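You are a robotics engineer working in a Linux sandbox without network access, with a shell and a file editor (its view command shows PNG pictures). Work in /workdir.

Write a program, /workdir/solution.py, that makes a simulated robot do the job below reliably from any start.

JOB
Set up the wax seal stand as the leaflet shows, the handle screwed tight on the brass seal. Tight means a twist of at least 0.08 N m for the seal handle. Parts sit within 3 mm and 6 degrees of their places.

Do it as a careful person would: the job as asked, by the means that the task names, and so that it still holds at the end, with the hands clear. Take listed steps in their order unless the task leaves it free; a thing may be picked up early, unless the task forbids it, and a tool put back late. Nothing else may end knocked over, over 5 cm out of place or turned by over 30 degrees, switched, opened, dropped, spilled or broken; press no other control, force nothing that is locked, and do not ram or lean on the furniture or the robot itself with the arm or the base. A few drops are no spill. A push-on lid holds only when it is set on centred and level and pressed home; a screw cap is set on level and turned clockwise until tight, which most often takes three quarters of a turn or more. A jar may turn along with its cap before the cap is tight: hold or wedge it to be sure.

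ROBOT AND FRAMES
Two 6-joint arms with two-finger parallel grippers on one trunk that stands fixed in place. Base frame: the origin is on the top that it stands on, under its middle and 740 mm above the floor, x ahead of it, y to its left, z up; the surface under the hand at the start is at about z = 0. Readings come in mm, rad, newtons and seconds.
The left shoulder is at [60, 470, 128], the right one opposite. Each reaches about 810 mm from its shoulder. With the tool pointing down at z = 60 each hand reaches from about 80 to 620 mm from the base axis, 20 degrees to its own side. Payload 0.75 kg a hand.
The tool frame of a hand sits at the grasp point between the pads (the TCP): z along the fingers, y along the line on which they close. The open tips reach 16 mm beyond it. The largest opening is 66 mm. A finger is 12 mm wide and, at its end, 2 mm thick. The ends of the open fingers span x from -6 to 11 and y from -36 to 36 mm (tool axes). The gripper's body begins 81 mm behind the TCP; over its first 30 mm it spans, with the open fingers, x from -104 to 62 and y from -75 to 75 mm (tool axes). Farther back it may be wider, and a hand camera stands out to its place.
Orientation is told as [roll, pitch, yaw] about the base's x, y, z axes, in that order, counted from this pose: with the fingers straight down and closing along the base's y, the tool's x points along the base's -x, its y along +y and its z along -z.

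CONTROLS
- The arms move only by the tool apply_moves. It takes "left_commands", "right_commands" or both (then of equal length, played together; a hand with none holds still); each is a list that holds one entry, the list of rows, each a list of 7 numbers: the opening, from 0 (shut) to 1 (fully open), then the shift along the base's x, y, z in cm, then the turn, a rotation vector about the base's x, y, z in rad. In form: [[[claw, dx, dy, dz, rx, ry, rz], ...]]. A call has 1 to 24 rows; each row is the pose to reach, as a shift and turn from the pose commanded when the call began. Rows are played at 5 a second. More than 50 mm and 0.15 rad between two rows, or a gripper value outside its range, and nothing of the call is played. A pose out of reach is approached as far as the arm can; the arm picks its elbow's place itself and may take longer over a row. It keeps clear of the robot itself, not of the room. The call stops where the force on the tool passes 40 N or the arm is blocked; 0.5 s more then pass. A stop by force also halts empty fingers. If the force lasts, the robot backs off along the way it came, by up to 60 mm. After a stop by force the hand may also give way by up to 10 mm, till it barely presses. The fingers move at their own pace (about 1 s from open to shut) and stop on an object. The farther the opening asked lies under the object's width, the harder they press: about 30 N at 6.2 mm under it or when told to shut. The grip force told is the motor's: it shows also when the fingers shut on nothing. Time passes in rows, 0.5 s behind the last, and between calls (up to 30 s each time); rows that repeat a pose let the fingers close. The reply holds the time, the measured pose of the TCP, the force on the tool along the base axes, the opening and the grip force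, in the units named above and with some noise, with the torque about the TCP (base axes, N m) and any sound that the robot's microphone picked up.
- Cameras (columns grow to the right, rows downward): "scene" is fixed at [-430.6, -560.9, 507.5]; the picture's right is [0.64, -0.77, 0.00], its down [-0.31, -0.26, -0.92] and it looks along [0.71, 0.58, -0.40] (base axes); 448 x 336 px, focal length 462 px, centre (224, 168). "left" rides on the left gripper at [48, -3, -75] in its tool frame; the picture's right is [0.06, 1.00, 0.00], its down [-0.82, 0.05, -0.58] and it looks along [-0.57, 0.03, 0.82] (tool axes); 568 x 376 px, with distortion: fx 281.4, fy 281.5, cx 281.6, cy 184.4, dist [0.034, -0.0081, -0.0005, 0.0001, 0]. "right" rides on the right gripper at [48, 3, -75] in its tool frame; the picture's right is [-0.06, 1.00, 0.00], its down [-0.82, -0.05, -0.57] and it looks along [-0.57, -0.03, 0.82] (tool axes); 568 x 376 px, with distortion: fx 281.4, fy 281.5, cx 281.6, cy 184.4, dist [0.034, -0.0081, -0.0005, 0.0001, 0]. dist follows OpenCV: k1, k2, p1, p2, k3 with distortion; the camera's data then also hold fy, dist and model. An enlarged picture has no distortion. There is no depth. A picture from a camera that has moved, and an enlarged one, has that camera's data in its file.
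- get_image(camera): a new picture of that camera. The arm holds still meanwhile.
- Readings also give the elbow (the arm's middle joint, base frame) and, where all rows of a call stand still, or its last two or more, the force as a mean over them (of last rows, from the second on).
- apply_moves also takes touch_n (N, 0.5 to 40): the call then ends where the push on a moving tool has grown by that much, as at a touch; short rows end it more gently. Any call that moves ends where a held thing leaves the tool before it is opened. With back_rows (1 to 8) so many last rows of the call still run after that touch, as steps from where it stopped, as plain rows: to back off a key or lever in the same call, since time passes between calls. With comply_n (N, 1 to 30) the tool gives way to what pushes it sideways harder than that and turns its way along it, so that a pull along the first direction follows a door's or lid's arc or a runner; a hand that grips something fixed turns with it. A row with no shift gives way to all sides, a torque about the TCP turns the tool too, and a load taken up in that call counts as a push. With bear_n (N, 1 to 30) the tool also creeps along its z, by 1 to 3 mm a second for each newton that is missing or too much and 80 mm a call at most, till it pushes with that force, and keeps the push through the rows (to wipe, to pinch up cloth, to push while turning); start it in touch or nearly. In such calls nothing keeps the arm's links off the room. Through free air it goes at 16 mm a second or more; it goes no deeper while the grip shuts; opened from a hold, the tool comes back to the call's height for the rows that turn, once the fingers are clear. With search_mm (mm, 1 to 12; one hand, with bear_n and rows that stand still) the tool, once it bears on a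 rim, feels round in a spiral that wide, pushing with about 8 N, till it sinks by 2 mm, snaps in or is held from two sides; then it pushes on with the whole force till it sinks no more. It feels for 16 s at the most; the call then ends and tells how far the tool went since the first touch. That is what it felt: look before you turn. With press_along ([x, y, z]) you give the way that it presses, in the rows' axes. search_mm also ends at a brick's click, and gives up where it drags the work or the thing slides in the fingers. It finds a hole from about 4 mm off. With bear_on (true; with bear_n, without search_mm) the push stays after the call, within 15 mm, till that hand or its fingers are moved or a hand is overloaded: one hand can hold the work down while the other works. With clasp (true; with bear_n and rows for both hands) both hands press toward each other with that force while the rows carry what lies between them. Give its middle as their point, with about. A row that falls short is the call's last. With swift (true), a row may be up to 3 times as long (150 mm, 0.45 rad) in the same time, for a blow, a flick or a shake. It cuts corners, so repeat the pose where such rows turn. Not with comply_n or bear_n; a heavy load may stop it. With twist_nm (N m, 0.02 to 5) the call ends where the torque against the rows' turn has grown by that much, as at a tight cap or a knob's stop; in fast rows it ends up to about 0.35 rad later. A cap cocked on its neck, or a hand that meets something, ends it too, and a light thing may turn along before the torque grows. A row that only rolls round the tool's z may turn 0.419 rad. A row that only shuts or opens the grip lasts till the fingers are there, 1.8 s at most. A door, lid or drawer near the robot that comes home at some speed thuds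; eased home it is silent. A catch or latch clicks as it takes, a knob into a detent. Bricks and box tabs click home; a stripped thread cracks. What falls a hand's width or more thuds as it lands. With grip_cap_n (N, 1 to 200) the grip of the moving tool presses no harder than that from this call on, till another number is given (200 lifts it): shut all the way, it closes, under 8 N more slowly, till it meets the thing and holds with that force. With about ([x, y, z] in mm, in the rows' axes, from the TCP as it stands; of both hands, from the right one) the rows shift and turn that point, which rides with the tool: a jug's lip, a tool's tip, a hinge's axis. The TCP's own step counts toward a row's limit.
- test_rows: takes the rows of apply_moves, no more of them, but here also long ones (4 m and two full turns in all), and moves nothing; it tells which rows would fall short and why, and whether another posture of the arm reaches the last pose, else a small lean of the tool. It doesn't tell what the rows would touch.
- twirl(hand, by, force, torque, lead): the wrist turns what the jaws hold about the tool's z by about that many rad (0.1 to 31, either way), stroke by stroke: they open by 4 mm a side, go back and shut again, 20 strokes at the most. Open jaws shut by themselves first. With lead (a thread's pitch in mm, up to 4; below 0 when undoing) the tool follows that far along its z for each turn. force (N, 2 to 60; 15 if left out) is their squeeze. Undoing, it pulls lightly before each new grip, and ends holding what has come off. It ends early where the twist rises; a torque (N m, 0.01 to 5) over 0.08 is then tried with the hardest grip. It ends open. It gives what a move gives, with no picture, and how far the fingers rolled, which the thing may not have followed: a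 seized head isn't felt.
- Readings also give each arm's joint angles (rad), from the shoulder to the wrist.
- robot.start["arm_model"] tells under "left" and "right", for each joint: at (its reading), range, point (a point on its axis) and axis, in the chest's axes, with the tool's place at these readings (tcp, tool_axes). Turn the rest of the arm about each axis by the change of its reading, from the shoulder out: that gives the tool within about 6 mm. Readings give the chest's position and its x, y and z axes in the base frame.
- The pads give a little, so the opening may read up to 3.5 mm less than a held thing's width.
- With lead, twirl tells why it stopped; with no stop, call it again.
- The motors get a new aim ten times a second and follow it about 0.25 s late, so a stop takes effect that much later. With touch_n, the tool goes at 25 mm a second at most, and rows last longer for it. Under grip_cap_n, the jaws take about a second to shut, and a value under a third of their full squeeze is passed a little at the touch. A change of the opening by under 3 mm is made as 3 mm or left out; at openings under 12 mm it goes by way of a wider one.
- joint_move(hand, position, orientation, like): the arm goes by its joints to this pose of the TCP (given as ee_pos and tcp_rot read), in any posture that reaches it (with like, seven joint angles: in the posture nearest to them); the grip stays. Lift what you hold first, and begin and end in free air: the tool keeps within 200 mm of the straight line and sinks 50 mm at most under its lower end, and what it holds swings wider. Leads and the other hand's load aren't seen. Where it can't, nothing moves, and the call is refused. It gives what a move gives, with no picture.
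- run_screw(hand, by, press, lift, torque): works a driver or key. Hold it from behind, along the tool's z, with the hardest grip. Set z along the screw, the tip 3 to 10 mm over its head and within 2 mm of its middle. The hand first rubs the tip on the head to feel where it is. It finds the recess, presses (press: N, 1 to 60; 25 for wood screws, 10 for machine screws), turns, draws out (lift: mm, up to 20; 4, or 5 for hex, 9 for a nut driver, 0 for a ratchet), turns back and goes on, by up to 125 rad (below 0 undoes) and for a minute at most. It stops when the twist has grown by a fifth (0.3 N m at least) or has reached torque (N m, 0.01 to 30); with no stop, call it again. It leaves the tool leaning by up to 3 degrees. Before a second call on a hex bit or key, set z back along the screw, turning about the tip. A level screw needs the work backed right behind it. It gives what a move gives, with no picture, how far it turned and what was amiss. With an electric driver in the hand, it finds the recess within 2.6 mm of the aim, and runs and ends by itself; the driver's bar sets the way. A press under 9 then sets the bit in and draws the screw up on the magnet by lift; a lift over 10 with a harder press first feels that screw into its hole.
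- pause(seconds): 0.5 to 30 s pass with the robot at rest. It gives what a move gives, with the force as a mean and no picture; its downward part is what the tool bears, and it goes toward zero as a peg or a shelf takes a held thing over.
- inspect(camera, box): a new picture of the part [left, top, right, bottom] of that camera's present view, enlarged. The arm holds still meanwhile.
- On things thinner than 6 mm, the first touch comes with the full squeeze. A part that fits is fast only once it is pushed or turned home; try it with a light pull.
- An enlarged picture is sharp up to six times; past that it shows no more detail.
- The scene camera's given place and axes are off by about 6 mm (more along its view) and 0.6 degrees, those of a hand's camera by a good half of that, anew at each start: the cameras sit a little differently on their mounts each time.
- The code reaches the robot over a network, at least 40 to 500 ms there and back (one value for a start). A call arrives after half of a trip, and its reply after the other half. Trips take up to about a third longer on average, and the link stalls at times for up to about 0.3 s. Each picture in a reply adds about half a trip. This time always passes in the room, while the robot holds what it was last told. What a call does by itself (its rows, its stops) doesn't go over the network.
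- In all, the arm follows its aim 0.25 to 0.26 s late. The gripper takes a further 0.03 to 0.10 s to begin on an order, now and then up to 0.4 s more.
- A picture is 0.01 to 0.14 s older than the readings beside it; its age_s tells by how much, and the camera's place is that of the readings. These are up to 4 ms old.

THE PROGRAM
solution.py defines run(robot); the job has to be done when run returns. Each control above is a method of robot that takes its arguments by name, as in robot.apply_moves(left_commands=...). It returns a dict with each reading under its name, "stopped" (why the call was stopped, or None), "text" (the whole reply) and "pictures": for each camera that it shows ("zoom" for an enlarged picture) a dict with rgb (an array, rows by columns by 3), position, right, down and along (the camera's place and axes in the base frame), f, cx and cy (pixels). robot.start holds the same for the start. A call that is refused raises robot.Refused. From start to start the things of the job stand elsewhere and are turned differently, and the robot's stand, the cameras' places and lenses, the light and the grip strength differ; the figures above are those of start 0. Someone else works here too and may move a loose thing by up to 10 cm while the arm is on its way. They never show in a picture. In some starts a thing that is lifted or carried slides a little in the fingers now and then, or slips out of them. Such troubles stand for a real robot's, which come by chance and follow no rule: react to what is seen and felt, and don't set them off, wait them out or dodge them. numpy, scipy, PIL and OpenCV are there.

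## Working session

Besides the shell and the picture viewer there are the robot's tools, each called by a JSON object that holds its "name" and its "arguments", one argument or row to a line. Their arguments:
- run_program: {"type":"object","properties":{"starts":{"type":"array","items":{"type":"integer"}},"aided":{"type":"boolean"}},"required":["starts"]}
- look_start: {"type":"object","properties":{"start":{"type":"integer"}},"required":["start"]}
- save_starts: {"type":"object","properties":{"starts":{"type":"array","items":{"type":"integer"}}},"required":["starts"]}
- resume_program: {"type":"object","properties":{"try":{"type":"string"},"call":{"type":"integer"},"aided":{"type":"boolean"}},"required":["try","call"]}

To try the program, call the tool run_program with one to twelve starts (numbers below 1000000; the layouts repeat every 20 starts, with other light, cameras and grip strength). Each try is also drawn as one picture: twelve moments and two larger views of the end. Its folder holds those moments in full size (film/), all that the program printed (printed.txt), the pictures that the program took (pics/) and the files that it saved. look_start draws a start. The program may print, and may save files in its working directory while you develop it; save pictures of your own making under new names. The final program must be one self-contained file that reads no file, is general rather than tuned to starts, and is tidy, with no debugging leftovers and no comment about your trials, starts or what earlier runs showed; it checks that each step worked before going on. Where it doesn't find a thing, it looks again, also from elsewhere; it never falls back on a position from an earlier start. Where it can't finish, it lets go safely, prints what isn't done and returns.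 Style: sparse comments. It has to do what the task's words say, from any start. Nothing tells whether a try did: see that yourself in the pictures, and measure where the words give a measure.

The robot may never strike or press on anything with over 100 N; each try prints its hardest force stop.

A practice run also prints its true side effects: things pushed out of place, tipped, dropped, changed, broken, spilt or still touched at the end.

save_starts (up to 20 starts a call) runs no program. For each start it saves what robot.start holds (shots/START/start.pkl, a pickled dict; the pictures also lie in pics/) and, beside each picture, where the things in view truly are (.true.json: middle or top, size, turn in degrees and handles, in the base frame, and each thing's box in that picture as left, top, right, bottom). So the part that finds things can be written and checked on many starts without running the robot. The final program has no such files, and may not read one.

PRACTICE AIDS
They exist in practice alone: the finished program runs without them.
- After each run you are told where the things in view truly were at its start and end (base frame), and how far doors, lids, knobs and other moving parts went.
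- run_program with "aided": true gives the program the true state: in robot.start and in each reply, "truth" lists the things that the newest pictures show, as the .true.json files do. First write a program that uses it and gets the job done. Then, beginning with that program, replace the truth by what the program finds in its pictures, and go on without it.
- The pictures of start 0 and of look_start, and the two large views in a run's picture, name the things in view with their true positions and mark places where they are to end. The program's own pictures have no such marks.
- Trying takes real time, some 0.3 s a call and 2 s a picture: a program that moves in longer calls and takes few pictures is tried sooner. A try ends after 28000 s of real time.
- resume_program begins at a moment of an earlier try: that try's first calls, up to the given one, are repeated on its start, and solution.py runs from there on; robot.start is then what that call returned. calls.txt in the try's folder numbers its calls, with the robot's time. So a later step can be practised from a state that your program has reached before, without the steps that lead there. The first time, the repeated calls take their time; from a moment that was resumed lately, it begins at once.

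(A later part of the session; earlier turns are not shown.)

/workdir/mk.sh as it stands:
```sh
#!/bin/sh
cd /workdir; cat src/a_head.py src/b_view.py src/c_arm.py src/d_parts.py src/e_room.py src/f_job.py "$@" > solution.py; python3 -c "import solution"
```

```bash
cd /workdir && ./mk.sh && wc -l solution.py && awk 'length>120' solution.py | wc -l && python3 -m pyflakes solution.py 2>&1 | head; sed -n 1,420p solution.py
```

```text
1745 solution.py
0
python3.13: No module named pyflakes
"""Sets up the wax seal stand: tea light, stove, spoon, brass seal, screwed-on handle.

All geometry is in mm in the stand's frame: the origin lies on the table under the round
pocket and y points to the spoon's fork. The hand cameras find their true pose from the
mat's grid, and these fixes calibrate the arms as the job goes on.
"""
import copy
from contextlib import suppress
from functools import cached_property, reduce
from itertools import product

import cv2
import numpy as np
from scipy.optimize import least_squares
from scipy.spatial.transform import Rotation

X, Y, Z = np.eye(3)
DEG = np.pi / 180
DOWN = np.diag([-1.0, 1.0, -1.0])

MAT_Z = 8.0
MAT_MID = np.array([20.0, 0.0])
MAT_HALF = np.array([120.0, 260.0])
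BOLD_LINES = np.array([4, 1])
STAND_Z = 30.0
POCKET_Z = 23.0
STAND_HALF = np.array([40.0, 96.0])


class Trouble(Exception):
    """A step did not work."""


class Blocked(Trouble):
    """A move was not begun, as something is in its way."""


class Lost(Trouble):
    """A thing is nowhere to be seen, or out of reach."""


def check(stopped):
    if stopped:
        raise Trouble("a move was stopped: %s" % stopped)


def best_fit(fits):
    """The pair of pose and score with the highest score."""
    return max(fits, key=lambda fit: fit[1])


def norm(v):
    return np.linalg.norm(v, axis=-1)


def unit(v):
    return v / np.maximum(norm(v), 1e-9)[..., None]


def rot(v):
    v = np.array(v, float)
    return Rotation.from_rotvec(v.reshape(-1, 3)).as_matrix().reshape(v.shape + (3,))


def rotvec(R):
    return Rotation.from_matrix(R.reshape(-1, 3, 3).copy()).as_rotvec().reshape(R.shape[:-1])


def angle(a, b):
    return np.arccos(np.clip((unit(a) * unit(b)).sum(-1), -1, 1))


def facing(yaw, lean=0.0):
    """Tool axes with the camera looking toward yaw; lean tips its view toward the vertical."""
    return rot(Z * yaw) @ rot(Y * lean) @ DOWN


class Pose:
    """A rigid pose, or an array of them."""

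    def __init__(self, p=(0, 0, 0), R=np.eye(3)):
        self.p, self.R = np.array(p, float), np.array(R, float)

    def __matmul__(self, other):
        return Pose(self.p + (self.R @ other.p[..., None])[..., 0], self.R @ other.R)

    def __getitem__(self, i):
        return Pose(self.p[i], self.R[i])

    def __call__(self, points):
        return points @ np.swapaxes(self.R, -1, -2) + self.p[..., None, :]

    def inv(self):
        Rt = np.swapaxes(self.R, -1, -2)
        return Pose(-(Rt @ self.p[..., None])[..., 0], Rt)

    def moved(self, shift=(0, 0, 0), turn=(0, 0, 0)):
        return Pose(self.p + shift, rot(turn) @ self.R)

    def to(self, other):
        """Shift and rotation vector that lead to the other pose."""
        turn = rotvec(other.R @ np.swapaxes(self.R, -1, -2))
        return np.concatenate([other.p - self.p, turn], -1)

    @staticmethod
    def stack(poses):
        return Pose([a.p for a in poses], [a.R for a in poses])


GREY, PALE, WOOD, GOLD, COPPER, BROWN, WAX, DARK = range(8)
# Each colour as a line in the plane of log(red / green) and log(green / blue).
HUES = np.array([[[-0.04, -0.04], [0.06, 0.06]],
                 [[0.00, 0.02], [0.08, 0.13]],
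                 [[0.14, 0.27], [0.26, 0.45]],
                 [[0.02, 0.50], [0.36, 1.05]],
                 [[0.45, 0.42], [0.80, 0.78]],
                 [[0.22, 0.06], [0.58, 0.23]],
                 [[0.60, 0.01], [1.40, -0.22]]], np.float32)


class View:
    """One picture with its camera. `hidden` marks what the fingers cover."""

    def __init__(self, pic):
        self.picture, self.rgb = pic, np.asarray(pic["rgb"], np.float32)
        self.h, self.w = self.rgb.shape[:2]
        self.f = pic["f"]
        self.K = np.array([[self.f, 0, pic["cx"] - 0.5], [0, pic.get("fy", self.f), pic["cy"] - 0.5], [0, 0, 1]])
        self.dist = np.array(pic.get("dist", np.zeros(5)), float)
        u, _, vt = np.linalg.svd(np.array([pic["right"], pic["down"], pic["along"]]).T)
        self.cam = Pose(pic["position"], u @ vt)
        self.hidden = np.zeros((self.h, self.w), np.uint8)
        self.fixed, self.frame = False, Pose()
        self.grey = np.ones(3)

    @cached_property
    def colours(self):
        """How far each pixel belongs to each of the HUES."""
        log = np.log((cv2.GaussianBlur(self.rgb, (0, 0), 0.8) + 4) / self.grey).astype(np.float32)
        hue = np.stack([log[..., 0] - log[..., 1], log[..., 1] - log[..., 2]], -1)
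        near = []
        for a, b in HUES:
            t = np.clip((hue - a) @ (b - a) / ((b - a) @ (b - a)), 0, 1)
            near.append(1 / (1 + (norm(hue - a - t[..., None] * (b - a)) / 0.05) ** 4))
        near = np.stack(near, -1)
        bright = np.clip((log.mean(2) - np.log(np.percentile(self.rgb, 97))) / 0.15 + 3.3, 0, 1)
        near[..., PALE] *= bright
        near[..., GREY] *= 1 - bright
        near /= near.sum(-1, keepdims=True) + 0.003
        near[..., GOLD] = np.maximum(near[..., GOLD], 0.4 * (self.rgb[..., :2].min(2) > 246))
        dark = np.clip((50 - self.rgb.max(2)) / 20 + 0.5, 0, 1)[..., None]
        return np.concatenate([near * (1 - 0.5 * dark), dark], -1).astype(np.float32)

    @cached_property
    def tones(self):
        """The picture with its contrasts evened out, for finding edges."""
        root = np.sqrt(cv2.GaussianBlur(self.rgb, (0, 0), 0.7) + 8)
        return 2 * root - root.mean(2, keepdims=True)

    def within(self, frame):
        view = copy.copy(self)
        view.cam, view.frame = frame.inv() @ self.cam, self.frame @ frame
        return view

    def project(self, points):
        c = (points - self.cam.p) @ self.cam.R
        depth = np.maximum(c[..., 2], 1.0)
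        x, y = c[..., 0] / depth, c[..., 1] / depth
        k1, k2, p1, p2 = self.dist[:4]
        r2 = np.minimum(x * x + y * y, 3)
        g = 1 + k1 * r2 + k2 * r2 * r2
        u = x * g + 2 * p1 * x * y + p2 * (r2 + 2 * x * x)
        v = y * g + 2 * p2 * x * y + p1 * (r2 + 2 * y * y)
        return np.stack([u, v], -1) * np.diag(self.K)[:2] + self.K[:2, 2]

    def rays(self, uv):
        xy = cv2.undistortPoints(np.array(uv, float).reshape(-1, 1, 2), self.K, self.dist)
        return np.c_[xy.reshape(-1, 2), np.ones(len(xy))]

    def on_level(self, uv, z):
        d = self.rays(uv) @ self.cam.R.T
        return self.cam.p + d * ((z - self.cam.p[2]) / np.minimum(d[:, 2], -1e-3))[:, None]

    def pick(self, image, uv):
        u = np.clip(uv[..., 0] + 0.5, 0, self.w - 1).astype(int)
        return image[np.clip(uv[..., 1] + 0.5, 0, self.h - 1).astype(int), u]

    def sample(self, image, uv):
        u, v = np.clip(uv[..., 0], 0, self.w - 1.001), np.clip(uv[..., 1], 0, self.h - 1.001)
        i, j = v.astype(int), u.astype(int)
        a, b = (v - i)[..., None], (u - j)[..., None]
        return ((1 - a) * ((1 - b) * image[i, j] + b * image[i, j + 1])
                + a * ((1 - b) * image[i + 1, j] + b * image[i + 1, j + 1]))

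    def shows(self, uv):
        inside = (uv > 2).all(-1) & (uv < [self.w - 3, self.h - 3]).all(-1)
        return inside & (self.pick(self.hidden, uv) == 0)

    def cover(self, points, margin):
        hull = cv2.convexHull(np.clip(self.project(points), -5000, 5000).astype(np.int32))
        cv2.fillConvexPoly(self.hidden, hull, 1)
        cv2.polylines(self.hidden, [hull], True, 1, 2 * margin + 1)


def grid_lines(view, anywhere):
    """Pixels on thin bright lines of a grey ground: place, direction across, strength."""
    g = cv2.GaussianBlur(np.log(view.rgb.mean(2) + 12), (0, 0), 1.3)
    gy, gx = np.gradient(g)
    gxy, gxx = np.gradient(gx)
    gyy = np.gradient(gy)[0]
    spread = np.hypot((gxx - gyy) / 2, gxy)
    peak = spread - (gxx + gyy) / 2
    a = np.arctan2(-2 * gxy, gyy - gxx) / 2
    off = (gx * np.cos(a) + gy * np.sin(a)) / np.maximum(peak, 1e-9)
    calm = cv2.dilate(np.hypot(gx, gy), np.ones((7, 7), np.uint8)) < 0.09
    soft = cv2.GaussianBlur(view.rgb, (0, 0), 1.5)
    grey = (np.ptp(soft, axis=2) < 0.36 * soft.max(2)) & (soft.mean(2) > 25)
    line = (np.abs(off) < 0.6) & (peak > 0.0015) & (np.abs(2 * spread - peak) < 0.45 * peak)
    v, u = np.nonzero(line & calm & grey)
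    if len(u) == 0:
        return np.zeros((0, 2)), np.zeros((0, 2)), np.zeros(0)
    across = np.c_[np.cos(a[v, u]), np.sin(a[v, u])]
    uv = np.c_[u, v] + across * off[v, u, None]
    ground = view.on_level(uv, MAT_Z)
    ray = ground - view.cam.p
    keep = view.shows(uv) & (-10 * view.f * ray[:, 2] > 6.5 * norm(ray) ** 2)
    if anywhere:
        warmth = np.log((soft[v, u, 0] + 4) / (soft[v, u, 2] + 4))
        keep &= warmth < min(np.percentile(warmth, 10) + 0.17, 0.3)
    else:
        keep &= (np.abs(ground[:, :2] - MAT_MID) < MAT_HALF - 8).all(1)
        for level in (ground, view.on_level(uv, STAND_Z)):
            keep &= (np.abs(level[:, :2]) > STAND_HALF + 1).any(1)
    return uv[keep], across[keep], peak[v, u][keep]


def fit_grid(rays, planes, weight, cam, turn_sd, height_span):
    """Camera pose, up to whole cells, that lays the line pixels on the 10 mm grid."""
    R = cam.R
    for tol in (0.15, 0.1, 0.07, 0.05, 0.05):
        n = planes @ R.T
        crossing = (np.abs(n[:, 1]) > np.abs(n[:, 0])).astype(int)
        along = np.eye(3)[1 - crossing]
        miss, J = (n * along).sum(1), np.cross(n, along)
        w = weight / (1 + (miss / tol) ** 2) ** 2 / 0.15 ** 2
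        pull = (J.T * w) @ miss + rotvec(R @ cam.R.T) / turn_sd ** 2
        R = rot(-np.linalg.solve((J.T * w) @ J + np.eye(3) / turn_sd ** 2, pull)) @ R
    weight = weight * (np.abs(miss) < 0.15)
    rows, height = np.arange(len(rays)), cam.p[2] - MAT_Z
    d = rays @ R.T
    slope = d[:, :2] / -d[:, 2:]
    far = norm(slope - np.median(slope, 0)) * height
    heights = height + np.arange(-height_span, height_span + 0.1, 0.5)
    wave = np.exp(0.2j * np.pi * heights[:, None] * slope[rows, crossing]) * weight / (1 + (far / 70) ** 2)
    wave = np.stack([wave[:, crossing == k].sum(1) for k in (0, 1)], 1)
    best = np.argmax(np.abs(wave).sum(1))
    p = np.r_[-np.angle(wave[best]) / (0.2 * np.pi), heights[best] + MAT_Z]
    p[:2] += 10 * np.round((cam.p[:2] - p[:2]) / 10)
    for reach, tol in ((50, 2), (70, 1.5), (100, 1.2), (150, 1), (300, 0.7), (300, 0.5), (300, 0.4)):
        d = rays @ R.T
        d *= ((MAT_Z - p[2]) / d[:, 2])[:, None]
        at = (p + d)[rows, crossing]
        miss = (at + 5) % 10 - 5
        g = np.eye(3)[crossing] - np.outer(d[rows, crossing] / d[:, 2], Z)
        J = np.c_[g, np.cross(d, g)]
        w = weight / (1 + (miss / tol) ** 2) ** 2 / (1 + (far / reach) ** 4) / norm(g) ** 2
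        info = (J.T * w) @ J + np.diag([0.01] * 3 + [1000] * 3)
        step = np.linalg.solve(info, -(J.T * w) @ miss)
        p, R = p + step[:3], rot(step[3:]) @ R
    good = (np.abs(miss) < 0.6) & (weight > 0)
    share = min((weight * good)[crossing == k].sum() / (weight[crossing == k].sum() + 12) for k in (0, 1))
    return share, Pose(p, R), np.linalg.inv(info) * 0.5, good, crossing, np.round(at / 10).astype(int)


def fix_on_mat(view, rough, anywhere=False):
    """True camera pose and its covariance from the mat's grid, or None."""
    uv, across, strength = grid_lines(view, anywhere)
    if len(uv) < 150:
        return None
    rays = view.rays(uv)
    planes = unit(np.cross(rays, view.rays(uv + across[:, ::-1] * [1, -1])))
    weight = np.minimum(strength / np.percentile(strength, 80), 1)
    tries = [np.zeros(3)] + ([0.04 * X, -0.04 * X, 0.04 * Y, -0.04 * Y] if rough else [])
    turn_sd, span = (0.04, 25) if rough else (0.004, 5)
    fits = [fit_grid(rays, planes, weight, view.cam.moved(turn=t), turn_sd, span) for t in tries]
    share, cam, cov, good, crossing, number = max(fits, key=lambda fit: fit[0])
    if share < 0.6:
        return None
    if rough:
        for k in (0, 1):
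            sets = [strength[good & (crossing == k) & (number % 5 == j)] for j in range(5)]
            bold = np.array([s.sum() / (len(s) + 3) for s in sets])
            if bold.max() < 1.2 * np.sort(bold)[-2]:
                return None
            cam.p[k] += 10 * (BOLD_LINES[k] - bold.argmax())
            cam.p[k] += 50 * np.round((view.cam.p[k] - cam.p[k]) / 50)
    elif norm(cam.p - view.cam.p) > 4 or norm(view.cam.to(cam)[3:]) > 1.5 * DEG:
        return None
    return cam, cov


def mat_colour(view, otherwise):
    """The colour cast of the picture, from the grey of the mat."""
    cells = np.mgrid[-90:131:8, -250:251:8].reshape(2, -1).T
    cells = cells[(np.abs(cells) > STAND_HALF + 20).any(1)]
    uv = view.project(np.c_[cells, np.full(len(cells), MAT_Z)])
    rgb = view.pick(view.rgb, uv[view.shows(uv)]) + 4
    rgb = rgb[np.ptp(rgb, axis=1) < 0.3 * rgb.max(1)]
    return np.median(rgb / rgb.mean(1, keepdims=True), 0) * [1.015, 1, 0.985] if len(rgb) > 40 else otherwise


def stand_offset(view):
    """Where the stand's origin lies, in whole 50 mm squares, in a view that is fixed on the grid only."""
    cells = np.mgrid[-125:170:10, -295:300:10].reshape(2, -1).T
    kind = (np.abs(cells - MAT_MID) < MAT_HALF).all(1) * 1 + (np.abs(cells) < STAND_HALF).all(1)
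    offsets = np.mgrid[0:551:50, -350:351:50, 0:1].reshape(3, -1).T
    uv = view.project(np.c_[cells, np.array([0, MAT_Z, STAND_Z])[kind]] + offsets[:, None])
    soft = cv2.GaussianBlur(view.rgb, (0, 0), 2)
    log = np.log(soft / np.median(view.pick(soft, grid_lines(view, True)[0]), 0) + 0.02)
    seen = np.where(log[..., 0] - log[..., 2] > 0.28, 0, np.where(log.mean(2) > 0.35, 2, 1))
    score = (np.where(view.pick(seen, uv) == kind, 1, -1) * view.shows(uv) * np.where(kind == 2, 3, 1)).sum(1)
    second, best = np.argsort(score)[-2:]
    return offsets[best] if score[best] > max(score[second] + 40, 250) else None


JOINTS = [0, 1, 3, 4, 5, 6]
# Joint offsets, sag of the joints, camera mount (shift, turn), base (shift, yaw).
CAL_MEAN = np.r_[np.zeros(6), np.array([0, 0, 0.3, -0.8, -0.7, 0]) * DEG, np.zeros(10)]
CAL_SD = np.r_[np.array([1.5, 1, 1, 3, 2, 3, 0.01, 0.4, 0.8, 0.7, 0.5, 0.01]) * DEG,
               [3.5] * 3, [0.4 * DEG] * 3, 15, 15, 0.5, 1.5 * DEG]
PLAY = np.array([0.18, 0.9, 0.4, 0.2, 0.3, 0.2]) * DEG
FULL_OPENING = 66.0
# Cuts through a finger: z, x from, x to, y from, y to (y counted from the pad's face).
FINGER = np.array([[16, -1.6, 8.4, 0, 1.5], [8, -2.9, 10, 0, 5], [0, -4.3, 11.6, 0, 8.6], [-12, -6.3, 13.9, 0, 14],
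                   [-25, -9, 17, 0, 20], [-42, -13, 21, 0, 28], [-60, -18, 28, 0, 28]])
# The gripper's body as balls: x, y, z, radius.
BODY = np.array([[-6, y, -95, 36] for y in (-58, -29, 0, 29, 58)]
                + [[50, 0, -86, 20], [-92, 0, -120, 42], [-55, 0, -125, 28], [0, 0, -150, 50], [0, 0, -200, 50]], float)


def finger_points(width, cuts=FINGER):
    one = np.array([[x, y, c[0]] for c in cuts for x in (c[1], (c[1] + c[2]) / 2, c[2]) for y in c[3:]])
    return [(one + Y * width / 2) * [1, side, 1] for side in (1, -1)]


class Arm:
    """One arm: calibrated kinematics, its camera, and moves that allow for joint friction."""

    def __init__(self, robot, side):
        self.robot, self.side = robot, side
        self.sign = 1 if side == "left" else -1
        start = robot.start
        model = start["arm_model"][side]
        chest = Pose(start["chest position"], np.array(start["chest axes"]).T)
        self.q_ref = np.array(model["at"])[JOINTS]
        self.points = chest(np.array(model["point"])[JOINTS])
        self.axes = unit(np.array(model["axis"])[JOINTS]) @ chest.R.T
        self.limits = np.array(model["range"])[JOINTS]
        self.tool_ref = chest @ Pose(model["tcp"], rot(rotvec(np.array(model["tool_axes"]).T)))
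        self.cal, self.cal_mean, self.cal_sd = CAL_MEAN.copy(), CAL_MEAN.copy(), CAL_SD.copy()
        self.fixes, self.grey = [], np.ones(3)
        self.lag, self.play = np.zeros(6), PLAY.copy()
        self.opening, self.spindle = FULL_OPENING, -Z
        self.read(start)
        self.mount = self.chain(self.q)[0].inv() @ View(start["pictures"][side]).cam

    def chain(self, q):
        """Uncalibrated tool pose with the joints' axes and places, in the base frame."""
        turns = rot(self.axes * (q - self.q_ref)[..., None])
        frame = Pose(np.zeros(q.shape[:-1] + (3,)), np.broadcast_to(np.eye(3), q.shape[:-1] + (3, 3)))
        axes, points = [], []
        for j, at in enumerate(self.points):
            axes.append(frame.R @ self.axes[j])
            points.append(frame.R @ at + frame.p)
            frame = frame @ Pose(at - turns[..., j, :, :] @ at, turns[..., j, :, :])
        return frame @ self.tool_ref, np.stack(axes, -2), np.stack(points, -2)

    def joints_for(self, pose, q, steps=25):
        for _ in range(steps):
            tool, axes, points = self.chain(q)
            miss = tool.to(pose) * [1, 1, 1, 200, 200, 200]
            if np.abs(miss).max() < 0.005:
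                break
            Jt = np.concatenate([np.cross(axes, tool.p[..., None, :] - points), 200 * axes], -1)
            step = np.linalg.solve(Jt @ np.swapaxes(Jt, -1, -2) + 20 * np.eye(6), Jt @ miss[..., None])[..., 0]
            q = q + step / np.maximum(np.abs(step).max(-1, keepdims=True) / 0.6, 1)
        return q, norm(miss) < 0.5

    def errors(self, q, cal):
        tool, axes, points = self.chain(q)
        hand, forearm = (tool.p + points[..., 4, :]) / 2, (points[..., 2, :] + points[..., 4, :]) / 2
        mass = np.stack([forearm] * 2 + [hand] * 4, -2)
        return cal[:6] + cal[6:12] * (axes * np.cross(mass - points, -Z)).sum(-1) / 300

    def base(self, cal=None):
        cal = self.cal if cal is None else cal
        return Pose(cal[18:21], rot(Z * cal[21]))

    def camera_mount(self, cal=None):
        cal = self.cal if cal is None else cal
        return Pose(cal[12:15], rot(cal[15:18])) @ self.mount

    def tool(self, q=None, cal=None):
        """True pose of the TCP."""
        q, cal = self.q if q is None else q, self.cal if cal is None else cal
        return self.base(cal) @ self.chain(q + self.errors(q, cal))[0]

    def solve(self, pose, near=None):
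        """Joint readings that give the true pose, and whether the arm can take them."""
        pose = self.base().inv() @ pose
        if near is None:
            wrist = pose.p - 200 * pose.R[..., 2] - self.points[0]
            q = np.zeros(pose.p.shape[:-1] + (6,)) + [0, 0.4, 1.3, 0, 1.4, 0]
            q[..., 0] = np.arctan2(wrist[..., 1], wrist[..., 0]) * self.axes[0, 2]
            tool, axes, _ = self.chain(q)
            q[..., 5] = (tool.to(pose)[..., 3:] * axes[..., 5, :]).sum(-1)
        else:
            q = np.zeros(pose.p.shape[:-1] + (6,)) + near
        q, ok = self.joints_for(pose, q)
        q = q - self.errors(q - self.cal[:6], self.cal)
```

```bash
cd /workdir && sed -n 420,900p solution.py
```

```text
        q = q - self.errors(q - self.cal[:6], self.cal)
        low, high = self.limits[:, 0] + 0.07, self.limits[:, 1] - 0.07
        low[2:5], high[3] = (0.5, -2, 0.2), 2
        if near is None:
            q[..., 5] = (q[..., 5] + np.pi) % (2 * np.pi) - np.pi
        else:
            low, high = np.minimum(low, near - 0.04), np.maximum(high, near + 0.04)
        return q, ok & ((q > low) & (q < high)).all(-1)

    def parked(self):
        """Joint readings that keep the hand high and on its own side."""
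        return self.solve(self.base() @ Pose([320, self.sign * 400, 230], facing(-0.3 * self.sign)))[0]

    def calibrate(self):
        qs = np.array([fix[0] for fix in self.fixes])
        cams = Pose.stack([fix[1] for fix in self.fixes])
        white = []
        for age, (_, _, cov) in enumerate(self.fixes[::-1]):
            slack = np.array([0.3] * 3 + [0.07 * DEG] * 3) * (0.3, 0.6, 1, 1.5)[min(age, 3)]
            white.insert(0, np.linalg.cholesky(np.linalg.inv(cov + np.diag(slack ** 2))).T)
        white = np.array(white)

        def misfit(x):
            cal = self.cal_mean + x * self.cal_sd
            miss = (white @ cams.to(self.tool(qs, cal) @ self.camera_mount(cal))[..., None])[..., 0]
            return np.r_[(miss / (1 + (norm(miss) / 6) ** 2)[:, None] ** 0.25).ravel(), x]

        x = least_squares(misfit, (self.cal - self.cal_mean) / self.cal_sd, max_nfev=10).x
        self.cal = self.cal_mean + x * self.cal_sd

    def look(self, box=None):
        if box is None:
            view = View(self.robot.get_image(camera=self.side)["pictures"][self.side])
        else:
            view = View(self.robot.inspect(camera=self.side, box=box)["pictures"]["zoom"])
        view.q, view.width, view.grey = self.q, self.width, self.grey
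        self.place_view(view)
        return view

    def place_view(self, view):
        view.tool = self.tool(view.q)
        view.cam = view.tool @ self.camera_mount()
        view.hidden[:] = 0
        margin = 9 if self.cal_sd[12] > 1 else 1
        for piece in finger_points(view.width, FINGER[:6]):
            view.cover(view.tool(piece), int(margin * view.f / 90))

    def fix(self, view):
        """Calibrates the arm with the view, if that shows enough of the mat."""
        fix = fix_on_mat(view, False) if len(self.fixes) > 2 else None
        fix = fix or fix_on_mat(view, True)
        if fix and len(self.fixes) > 2 and norm(fix[0].p - view.cam.p) > 12:
            fix = None
        if fix:
            self.fixes = self.fixes[-39:] + [(view.q, *fix)]
            self.calibrate()
            self.place_view(view)
            view.fixed = True
            view.grey = self.grey = 0.6 * self.grey + 0.4 * mat_colour(view, self.grey)
        return view

    def find_fingers(self, views):
        """Corrects the camera's place on the hand by where the open fingertips show."""
        brightest = np.max([view.rgb for view in views], axis=0)
        view = View({**views[0].picture, "rgb": brightest * 80 / np.percentile(brightest.max(2), 70)})
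        view.cam = self.camera_mount()
        tips, share = FINGERTIPS.fit([view], Pose(), [5, 5, 5, 0.001, 0.001, 0.001], 6, 0.5)
        if share > 0.4:
            self.cal[12:15] = self.cal_mean[12:15] = self.cal[12:15] - tips.p
            self.cal_sd[12:15] = 0.15
            self.calibrate()
        return share > 0.4

    def zoom(self, view, points):
        """An enlarged picture of these points, from where the view was taken."""
        uv, size = view.project(points), np.array([view.w, view.h])
        half = size * np.clip((np.ptp(uv, axis=0) / size).max() / 2 + 0.04, 0.09, 0.5)
        middle = np.clip((uv.min(0) + uv.max(0)) / 2, half, size - half)
        return self.look([int(edge) for edge in np.r_[middle - half, middle + half]])

    def read(self, reply):
        side = self.side
        axes = Rotation.from_euler("xyz", reply[side + "_tcp_rot"]).as_matrix() @ DOWN
        rough = np.array(reply[side + "_joint angles"])[JOINTS]
        self.q = self.joints_for(Pose(reply[side + "_ee_pos"], axes), rough)[0]
        self.width = reply[side + "_grip_width"]
        self.force, self.twist = np.array(reply[side + "_ft_force"]), reply[side + "_torque"][2]
        self.reply = reply

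    def send(self, start, poses, **options):
        rows = [[self.opening / FULL_OPENING, *(step[:3] / 10), *step[3:]] for step in map(start.to, poses)]
        rows = [[float(value) for value in row] for row in rows]
        self.read(self.robot.apply_moves(**{self.side + "_commands": [rows]}, **options))
        self.spindle = rot(rows[-1][4:]) @ self.spindle
        return self.reply["stopped"]

    def anchor(self):
        """Commands a known pose, so that `spindle` is the very axis about which only the wrist turns."""
        pose = self.chain(self.q)[0].moved(8 * Z)
        angles = Rotation.from_matrix(pose.R @ DOWN).as_euler("xyz")
        self.read(self.robot.joint_move(hand=self.side, position=pose.p.tolist(), orientation=angles.tolist(),
                                        like=self.reply[self.side + "_joint angles"]))
        self.spindle, self.lag = pose.R[:, 2], np.zeros(6)
        return self.reply["stopped"]

    def roll(self, turn, step=0.25, **options):
        """Turns the wrist alone; seen from above, a positive turn is clockwise."""
        turns = np.linspace(0, turn, int(abs(turn) / step) + 2)[1:]
        self.lag[5] = np.sign(turn) * self.play[5]
        return self.send(Pose(), [Pose(R=rot(self.spindle * a)) for a in [*turns, turn, turn]], **options)

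    def bear_down(self):
        """Lets the joints tend downward, short of moving, so that a shaken hand does not creep up."""
        step = self.solve(self.tool().moved(-Z), self.q)[0] - self.q
        lag = 0.7 * self.play * np.clip(3 * step / np.abs(step).max(), -1, 1)
        lag[5] = self.lag[5]
        poses = self.chain(self.q + np.array([self.lag, lag]))[0]
        self.lag = lag
        return self.send(poses[0], [poses[1]] * 2)

    def bears_twist(self, least):
        """Whether the wrist keeps up at least this torque, taken over several readings."""
        twists = [self.twist]
        while len(twists) < 4 and np.mean(twists) > least:
            self.read(self.robot.pause(seconds=0.5))
            twists.append(self.twist)
        return np.mean(twists) > least

    def follow(self, path, pace=30.0, **options):
        """Runs through joint waypoints, leading each joint by its play. Returns why it stopped."""
        q0, lag0 = self.q.copy(), self.lag.copy()
        aims, lag, last = [q0 + lag0], lag0, q0
        for q in path:
            lag = np.clip(lag + 10 * (q - last), -self.play, self.play)
            probes = self.chain(np.linspace(aims[-1], q + lag, 9))[0]
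            steps = 8 * probes[:-1].to(probes[1:])
            turn = max(norm(steps[:, 3:]).max(), np.abs(q + lag - aims[-1]).max())
            count = int(max(norm(steps[:, :3]).max() / pace, turn / 0.13)) + 1
            aims += list(np.linspace(aims[-1], q + lag, count + 1)[1:])
            last = q
        poses = self.chain(np.array(aims + [aims[-1]]))[0]
        stopped = None
        for i in range(0, len(aims), 24):
            stopped = self.send(poses[i], [poses[k] for k in range(i + 1, min(i + 24, len(aims)) + 1)], **options)
            if stopped:
                self.lag = np.zeros(6)
                return stopped
        went = self.q - q0
        behind = aims[-1] - self.q
        sliding = (np.abs(went) > 0.4 * DEG) & (went * lag > 0)
        turned = sliding & (lag * lag0 < -0.9 * self.play ** 2)
        if len(aims) < 4 and np.abs(went).max() < 6 * DEG and not options:
            seen = np.clip(np.abs(behind - lag0) / 2, 0.5 * PLAY, 2 * PLAY)
            self.play = np.where(turned, 0.6 * self.play + 0.4 * seen, self.play)
        self.lag = np.where(sliding, np.sign(lag) * self.play, np.clip(behind, -self.play, self.play))
        return None

    def straight(self, pose, pace=20.0, **options):
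        here = self.tool()
        step = here.to(pose)
        count = int(max(norm(step[:3]) / 20, norm(step[3:]) / 0.12)) + 1
        path, q = [], self.q
        for k in range(1, count + 1):
            q, _ = self.solve(here.moved(step[:3] * k / count, step[3:] * k / count), q)
            path.append(q)
        if norm(self.tool(q).to(pose)[:3]) > 3:
            raise Trouble("a pose is out of reach")
        return self.follow(path, pace, **options)

    def settle(self, pose, tolerance, tries=4):
        """Corrects the tool's place until it lies within the tolerances along x, y and z."""
        for _ in range(tries):
            before = self.tool().p
            miss = pose.p - before
            if (np.abs(miss) < tolerance).all():
                break
            check(self.straight(pose))
            if miss[2] < -1.5 and self.tool().p[2] - before[2] > miss[2] / 4 and self.force[2] > 16:
                self.straight(self.tool().moved(-2 * miss))
                raise Trouble("the fingers met something")
        if norm(pose.p - self.tool().p) > 5:
            raise Trouble("the %s hand fell short" % self.side)

    def grip(self, opening, **options):
        self.opening = float(np.clip(opening, 0, FULL_OPENING))
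        return self.send(Pose(), [Pose()] * 2, **options)


# How far a part may lie from a guess: shifts in mm, turns in rad.
LOOSE = [10, 10, 4, 0.15, 0.15, 0.3]
# How far off an outline its edge is sought, round by round.
REACHES = np.array([9, 8, 6, 5, 4, 3, 2, 1.4, 1, 0.7, 0.5])
FREE_MAT = np.array([0, -180, MAT_Z])


def ring(radius, z, at=(0, 0), count=32):
    a = np.arange(count) * 2 * np.pi / count
    return np.c_[at[0] + radius * np.cos(a), at[1] + radius * np.sin(a), np.full(count, float(z))]


def turned(*profile, at=(0, 0), count=32):
    return np.concatenate([ring(radius, z, at, count) for radius, z in profile])


def square(half, z):
    return np.array([[half, half, z], [-half, half, z], [-half, -half, z], [half, -half, z]], float)


def outward(loop):
    normals = unit((np.roll(loop, -1, 0) - loop)[:, ::-1] * [1, -1])
    return normals * np.sign(((loop - loop.mean(0)) * normals).sum())


def beyond(uv, loop):
    """How far the points lie outside a convex loop."""
    return ((uv[:, None] - loop) * outward(loop)).sum(-1).max(1)


def find_edges(view, uv, normals, colours, reach):
    """Offset along each normal to the likeliest edge, its clearness, and whether the colour ends there."""
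    step = max(0.5, reach / 25)
    t = np.arange(-reach - 4 * step, reach + 4.1 * step, step)
    line = uv[:, None] + normals[:, None] * t[:, None]
    beside = normals[:, None, ::-1] * [1.5, -1.5]
    tones = sum(view.sample(view.tones, line + k * beside) for k in (-1, 0, 1)) / 3
    slope = norm(tones[:, 3:] - tones[:, :-3])
    own = np.take_along_axis(view.pick(view.colours, line), colours[:, None, None], 2)[..., 0]
    ends = cv2.blur(own[:, :-7] - own[:, 7:], (3, 1))
    left, here, right = slope[:, 1:-3], slope[:, 2:-2], slope[:, 3:-1]
    t = t[3:-4] + step / 2
    score = np.minimum(here, 1.5 + 0.1 * here) * (0.3 + np.maximum(ends, -0.2)) * np.exp(-1.5 * (t / reach) ** 2)
    score *= (here >= left) & (here >= right) & view.shows(line[:, 3:-4])
    best = np.arange(len(uv)), score.argmax(1)
    shift = 0.5 * (left - right)[best] / np.minimum((left - 2 * here + right)[best], -1e-6)
    return t[best[1]] + step * shift, np.minimum(here[best], 1) * (score[best] > 0), ends[best]


def tilt(pose):
    return angle(pose.R[..., 2], Z)


class Shape:
    """Convex pieces and rims (closed lines on its top or bottom), each with the colour inside it."""

    def __init__(self, pieces, rims=(), counts=lambda points: True, window=()):
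        self.pieces, self.rims, self.counts, self.window = pieces, list(rims), counts, window
        self.points = np.concatenate([points for points, _ in pieces or rims])
        inner = [points + share * (np.roll(points, len(points) * k // 4, 0) - points)
                 for points, _ in pieces for share, k in ((0.25, 1), (0.5, 1), (0.75, 1), (0.3, 2), (0.5, 2))]
        self.body = np.concatenate([self.points] + inner)
        self.middle = (self.points.min(0) + self.points.max(0)) / 2

    def outline(self, view, pose, count=160):
        """Points of the shape on its outlines in the view, their normals there, and the colours inside."""
        loops = []
        for points, colour in self.pieces:
            uv = view.project(pose(points))
            hull = cv2.convexHull(uv.astype(np.float32), returnPoints=False)[:, 0]
            loops.append((points[hull], uv[hull], colour))
        height = (view.cam.p - pose(self.middle[None])[0]) @ pose.R[:, 2]
        loops += [(points, view.project(pose(points)), colour) for points, colour in self.rims
                  if (height > 20 if points[0, 2] >= self.middle[2] else height < -20)]
        sides = [norm(np.roll(uv, -1, 0) - uv) + 1e-6 for _, uv, _ in loops]
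        normals = [outward(uv) for _, uv, _ in loops]
        spacing, found = sum(side.sum() for side in sides) / count, []
        for k, (points, uv, colour) in enumerate(loops):
            ends = np.cumsum(sides[k])
            s = np.arange(spacing / 2, ends[-1], spacing)
            j = np.searchsorted(ends, s)
            back = ((ends[j] - s) / sides[k][j])[:, None]
            points = points[j] * back + np.roll(points, -1, 0)[j] * (1 - back)
            uv = view.project(pose(points))
            keep = view.shows(uv) & self.counts(view.frame(pose(points)))
            if k < len(self.pieces):
                free = [beyond(uv, loop[1]) > 1 for loop in loops[:k] + loops[k + 1:len(self.pieces)]]
                through = [beyond(uv, view.project(pose(rim))) < -1.5 for rim in self.window]
                keep &= np.all(free, 0) | (np.all(through, 0) if through else False)
            found.append(np.c_[points, normals[k][j], np.full(len(j), colour)][keep])
        found = np.concatenate(found)
        return found[:, :3], found[:, 3:5], found[:, 5].astype(int)

    def fit(self, views, guess, sd, wide=5, fine=0.7, resting=False):
        """The pose that lays the outlines on the pictures' edges, and the share of them that it explains."""
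        pose, hold = guess, np.diag(1 / np.array(sd, float) ** 2)
        start = guess(self.middle[None])[0]
        for reach in REACHES[(REACHES <= wide) & (REACHES >= fine)]:
            middle = pose(self.middle[None])[0]
            info, pull = hold.copy(), hold @ np.r_[start - middle, pose.to(guess)[3:]]
            hits = total = 0
            for view in views:
                points, normals, colours = self.outline(view, pose)
                if len(points) < 8:
                    continue
                points = pose(points)
                uv, scale = view.project(points), view.f / norm(middle - view.cam.p)
                pixels = max(reach * scale, 2)
                miss, clear, ends = find_edges(view, uv, normals, colours, pixels)
                g = np.stack([((view.project(points + 0.01 * e) - uv) * normals).sum(1) * 100 for e in np.eye(3)], 1)
                J = np.c_[g, np.cross(points - middle, g)]
                w = clear * (0.5 + np.maximum(ends, 0)) / (1 + (2 * miss / pixels) ** 2) ** 2
                w /= 4 * (0.5 + (0.1 * pixels) ** 2 + (0.15 * scale) ** 2)
                info, pull = info + (J.T * w) @ J, pull + (J.T * w) @ miss
                hits += (clear * (0.6 + 0.4 * (ends > 0.25)) * (np.abs(miss) < 0.6 + 0.3 * scale)).sum()
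                total += len(miss)
            if resting:
                points = pose(self.body)
                lowest, above = points[(points[:, 2] - ground_level(points, 1.5)).argmin()], self.lowest(pose)
                J = np.r_[Z, np.cross(lowest - middle, Z)]
                w = 4 / (1 + (above / (reach if above > 0 else max(reach, 4))) ** 2) ** 2
                info, pull = info + w * np.outer(J, J), pull - w * J * above
            step = np.linalg.solve(info, pull)
            pose = Pose(middle + step[:3], rot(step[3:])) @ Pose(pose.p - middle, pose.R)
        return pose, hits / (total + 20)


class Rest:
    """A way in which a part can lie, pitched by so many degrees with a point of its axis over the origin.

    It is spotted from afar by its `blob`: colour, radius and height. The ends of a `long` one
    may lie at different heights.
    """

    def __init__(self, pitch, blob, yaws, over=0, long=False, roll=0):
        self.pose = Pose(R=rot(Y * pitch * DEG) @ rot(Z * roll * DEG)) @ Pose(-Z * over)
        self.blob, self.yaws, self.long = blob, yaws, long


class Part(Shape):
    """A loose part. It looks the same after a turn of `repeat` degrees about its axis; a `mark` tells its top."""

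    def __init__(self, name, pieces, rims, repeat, rests, window=(), mark=None):
        super().__init__(pieces, rims, lambda points: STAND.distance(points) > 0.3, window)
        self.name, self.repeat, self.rests, self.mark = name, repeat * DEG, rests, mark

    def lowest(self, poses, margin=1.5):
        """Height of the lowest point over the ground."""
        points = poses(self.body)
        return (points[..., 2] - ground_level(points, margin)).min(-1)

    def dropped(self, poses):
        return poses.moved(np.multiply.outer(-self.lowest(poses), Z))

    def laid(self, rest, spot, yaw):
        """The pose in which it settles at this spot."""
        pitches = np.arange(-12, 21, 2) if rest.long else np.zeros(1)
        poses = Pose([*spot, 0], rot(Z * yaw * DEG)) @ Pose(np.outer(0 * pitches, Z), rot(np.outer(pitches * DEG, Y)))
        poses = self.dropped(poses @ rest.pose)
        return poses[poses(self.middle[None])[:, 0, 2].argmin()]

    def on_mat(self, rests):
        return [self.laid(rest, FREE_MAT[:2], 0) for rest in rests]

    def rolled(self, pose):
        """The same pose of a part that does not stand level, with its x axis pointing downmost."""
        if abs(pose.R[2, 2]) > 0.99 or self is SPOON:
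            return pose
        roll = np.arctan2(-pose.R[2, 1], -pose.R[2, 0])
        return pose @ Pose(R=rot(Z * self.repeat * np.round(roll / self.repeat)))

    def guesses(self, rest, spot):
        """Poses in which it could lie with its blob over this spot."""
        poses = [self.laid(rest, spot, yaw) for yaw in rest.yaws]
        for middle, half in ((MAT_MID, MAT_HALF), (0, STAND_HALF)):
            beyond = np.abs(spot - middle) - half
            k = beyond.argmax()
            if abs(beyond[k] - 3) < 12 and not rest.long:
                tip = np.cross(Z, np.eye(3)[k] * np.sign(spot - middle)[k]) * 20 * DEG
                poses += [self.dropped(pose.moved(turn=tip)) for pose in poses]
        return poses

    def spots(self, rest, views, count):
        """Places where the views show a blob of its colour and size."""
        colour, radius, height = rest.blob
        cells = np.moveaxis(np.mgrid[-250:201:2.5, -440:441:2.5], 0, -1)
        points = np.concatenate([cells, ground_level(cells)[..., None] + height], -1)
        sums, weights = np.zeros((2,) + cells.shape[:2])
        for view in views:
            uv, ray = view.project(points), points - view.cam.p
            w = view.shows(uv) * (ray[..., 2] / norm(ray)) ** 4 * (300 / np.maximum(norm(ray), 200)) ** 2
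            sums, weights = sums + w * view.pick(view.colours[..., colour], uv), weights + w
        seen = sums / (weights + 0.05) * (np.abs(cells) > STAND_HALF).any(-1) ** (colour == PALE)
        r = norm(np.moveaxis(np.mgrid[-16:17, -16:17], 0, -1)) * 2.5
        inside, around = r <= radius, (r > radius + 3) & (r < radius + 11)
        score = cv2.filter2D(seen, -1, inside / inside.sum() - 1.5 * around / around.sum())
        peaks = (score >= cv2.dilate(score, np.ones((9, 9)))) & (score > 0.1)
        return cells[peaks][np.argsort(-score[peaks])[:count]]

    def tint(self, views, pose):
        """How well the colours within its outline agree."""
        sums = count = 0
        for view in views:
            for points, colour in self.pieces + self.rims[:1]:
                uv = view.project(pose(0.3 * points.mean(0) + 0.7 * points)[::max(len(points) // 12, 1)])
                seen = view.pick(view.colours, uv[view.shows(uv)])
                glare = 0.25 * seen[:, PALE] * (colour in (GOLD, COPPER))
                shade = 0.25 * seen[:, GREY] * (colour == PALE and abs(pose.R[2, 2]) < 0.5)
                sums, count = sums + (seen[:, colour] + glare + shade).sum(), count + len(seen)
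        return sums / (count + 3)

    def apart(self, a, b):
        """How far its shape in one pose stands off that in the other."""
        return norm(a(self.points)[:, None] - b(self.points)).min(1).max()

    def shown(self, view, pose):
        return view.shows(view.project(pose(self.points))).mean()

    def best_views(self, views, pose, count):
        worth = [self.shown(view, pose) ** 2 * view.f / norm(view.cam.p - pose.p) for view in views]
        return [views[k] for k in np.argsort(worth)[::-1][:count] if worth[k] > 0.4 * max(worth)]

    def follow(self, views, guess, sd=LOOSE, wide=5, fine=0.7):
        """Its pose near the guess, level if it seems to lie so, and how well that fits."""
        pose, share = self.fit(views, guess, sd, wide, fine, resting=True)
        pose = self.rolled(pose)
        for rest in self.rests:
            up = pose.R @ rest.pose.R[2]
            if not rest.long and angle(up, Z) < 16 * DEG:
                middle, turn = pose(self.middle[None])[0], unit(np.cross(up, Z)) * angle(up, Z)
                level = self.dropped(Pose(middle, rot(turn)) @ pose.moved(-middle))
                borne = ground_level(middle, 2) >= ground_level(level(self.points), 1.5).max()
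                if borne and abs(level.p[2] - pose.p[2]) < 4:
                    flat = self.fit(views, level, [5, 5, 0.1, 0.002, 0.002, 0.2], 3)
                    pose, share = flat if flat[1] > share - 0.12 else (pose, share)
                break
        share *= np.interp(self.lowest(pose, 6), [-7, -4], [0.5, 1])
        return pose, share * min(0.3 + 3 * self.tint(views, pose), 1) * self.marked(views, pose)

    def marked(self, views, pose):
        """How far the enlarged views bear out that its top is where the pose has it."""
        return self.mark([view for view in views if view.f > 500], pose) if self.mark else 1

    def measure(self, views, guess):
        """Its pose in close views. Unless it clearly lies the usual way up, all others are tried."""
        fits = [self.follow(views, guess)]
        pose, share = fits[0]
        if share < 0.62 or angle(pose.R @ self.rests[0].pose.R[2], Z) > 35 * DEG:
            middle, dice = pose(self.middle[None])[0], np.random.default_rng(0)
            for rest in self.rests:
                for yaw in np.arange(0, 360, 12) * DEG:
                    R = rot(dice.normal(0, [0.2, 0.2, 0.01])) @ rot(Z * yaw) @ rest.pose.R
                    other = self.dropped(Pose(middle + dice.normal(0, 2, 3), R) @ Pose(-self.middle))
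                    other, score = self.follow(views, other, [10, 10, 6, 0.3, 0.3, 0.3], 8)
                    fits.append((other, score - 0.04))
        pose, share = best_fit(fits)
        if self is STOVE and abs(pose.R[2, 2]) > 0.9:
            pose = pose @ stove_turn([view.within(pose) for view in views])
        return pose, share

    def gripped(self, views, guess, fresh):
        """Its pose between the fingers, in views within the tool. It takes a clearly better fit to show a slide."""
        def score(fit):
            return fit[1] * self.marked(views, fit[0])

        if self is STOVE:
            guess = guess @ stove_turn([view.within(guess) for view in views])
        slack = np.array([1.5, 0.5, 1.5, 0.03, 0.1, 0.05])
        hold, share = self.fit(views, guess, slack if fresh else slack * ([0.15] * 5 + [0.7]), 3, 0.5)
        if self is SPOON:
            roll, share = spoon_roll([view.within(hold) for view in views])
            hold = hold @ roll
        slides = [(Pose(Z * down, rot(Y * turn * DEG)) @ guess, slack * [2, 1, 2, 1, 1, 1], 4)
                  for down in (-3, 0, 4, 8, 12) for turn in range(-16, 17, 8)]
        slides.append((guess, slack * [5, 2, 5, 2, 3, 2], 9))
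        for starts, doubt, gain in (([(guess, slack, 3)], 0.8, 0.08), (slides, 0.62, 0.12)):
            so_far = score((hold, share))
            if so_far < doubt:
                slid = max((self.fit(views, *start, 0.5) for start in starts), key=score)
                hold, share = slid if score(slid) > so_far + gain else (hold, share)
        return hold, share

    def find_at(self, views, rest, spot):
        guesses = self.guesses(rest, spot)
        near = self.best_views(views, guesses[0], 3)
        guesses.sort(key=lambda pose: -self.tint(near, pose))
        fits = [self.follow(near, guess, LOOSE, 8, 1) for guess in guesses[:3 if rest.long else 6]]
        return best_fit(fits)

    def find(self, views, toppled=False):
        """Its likeliest pose in the views, or None, and the share of its outline that fits."""
        fits = [(None, 0)]
        for rest in self.rests if toppled else self.rests[:1]:
```

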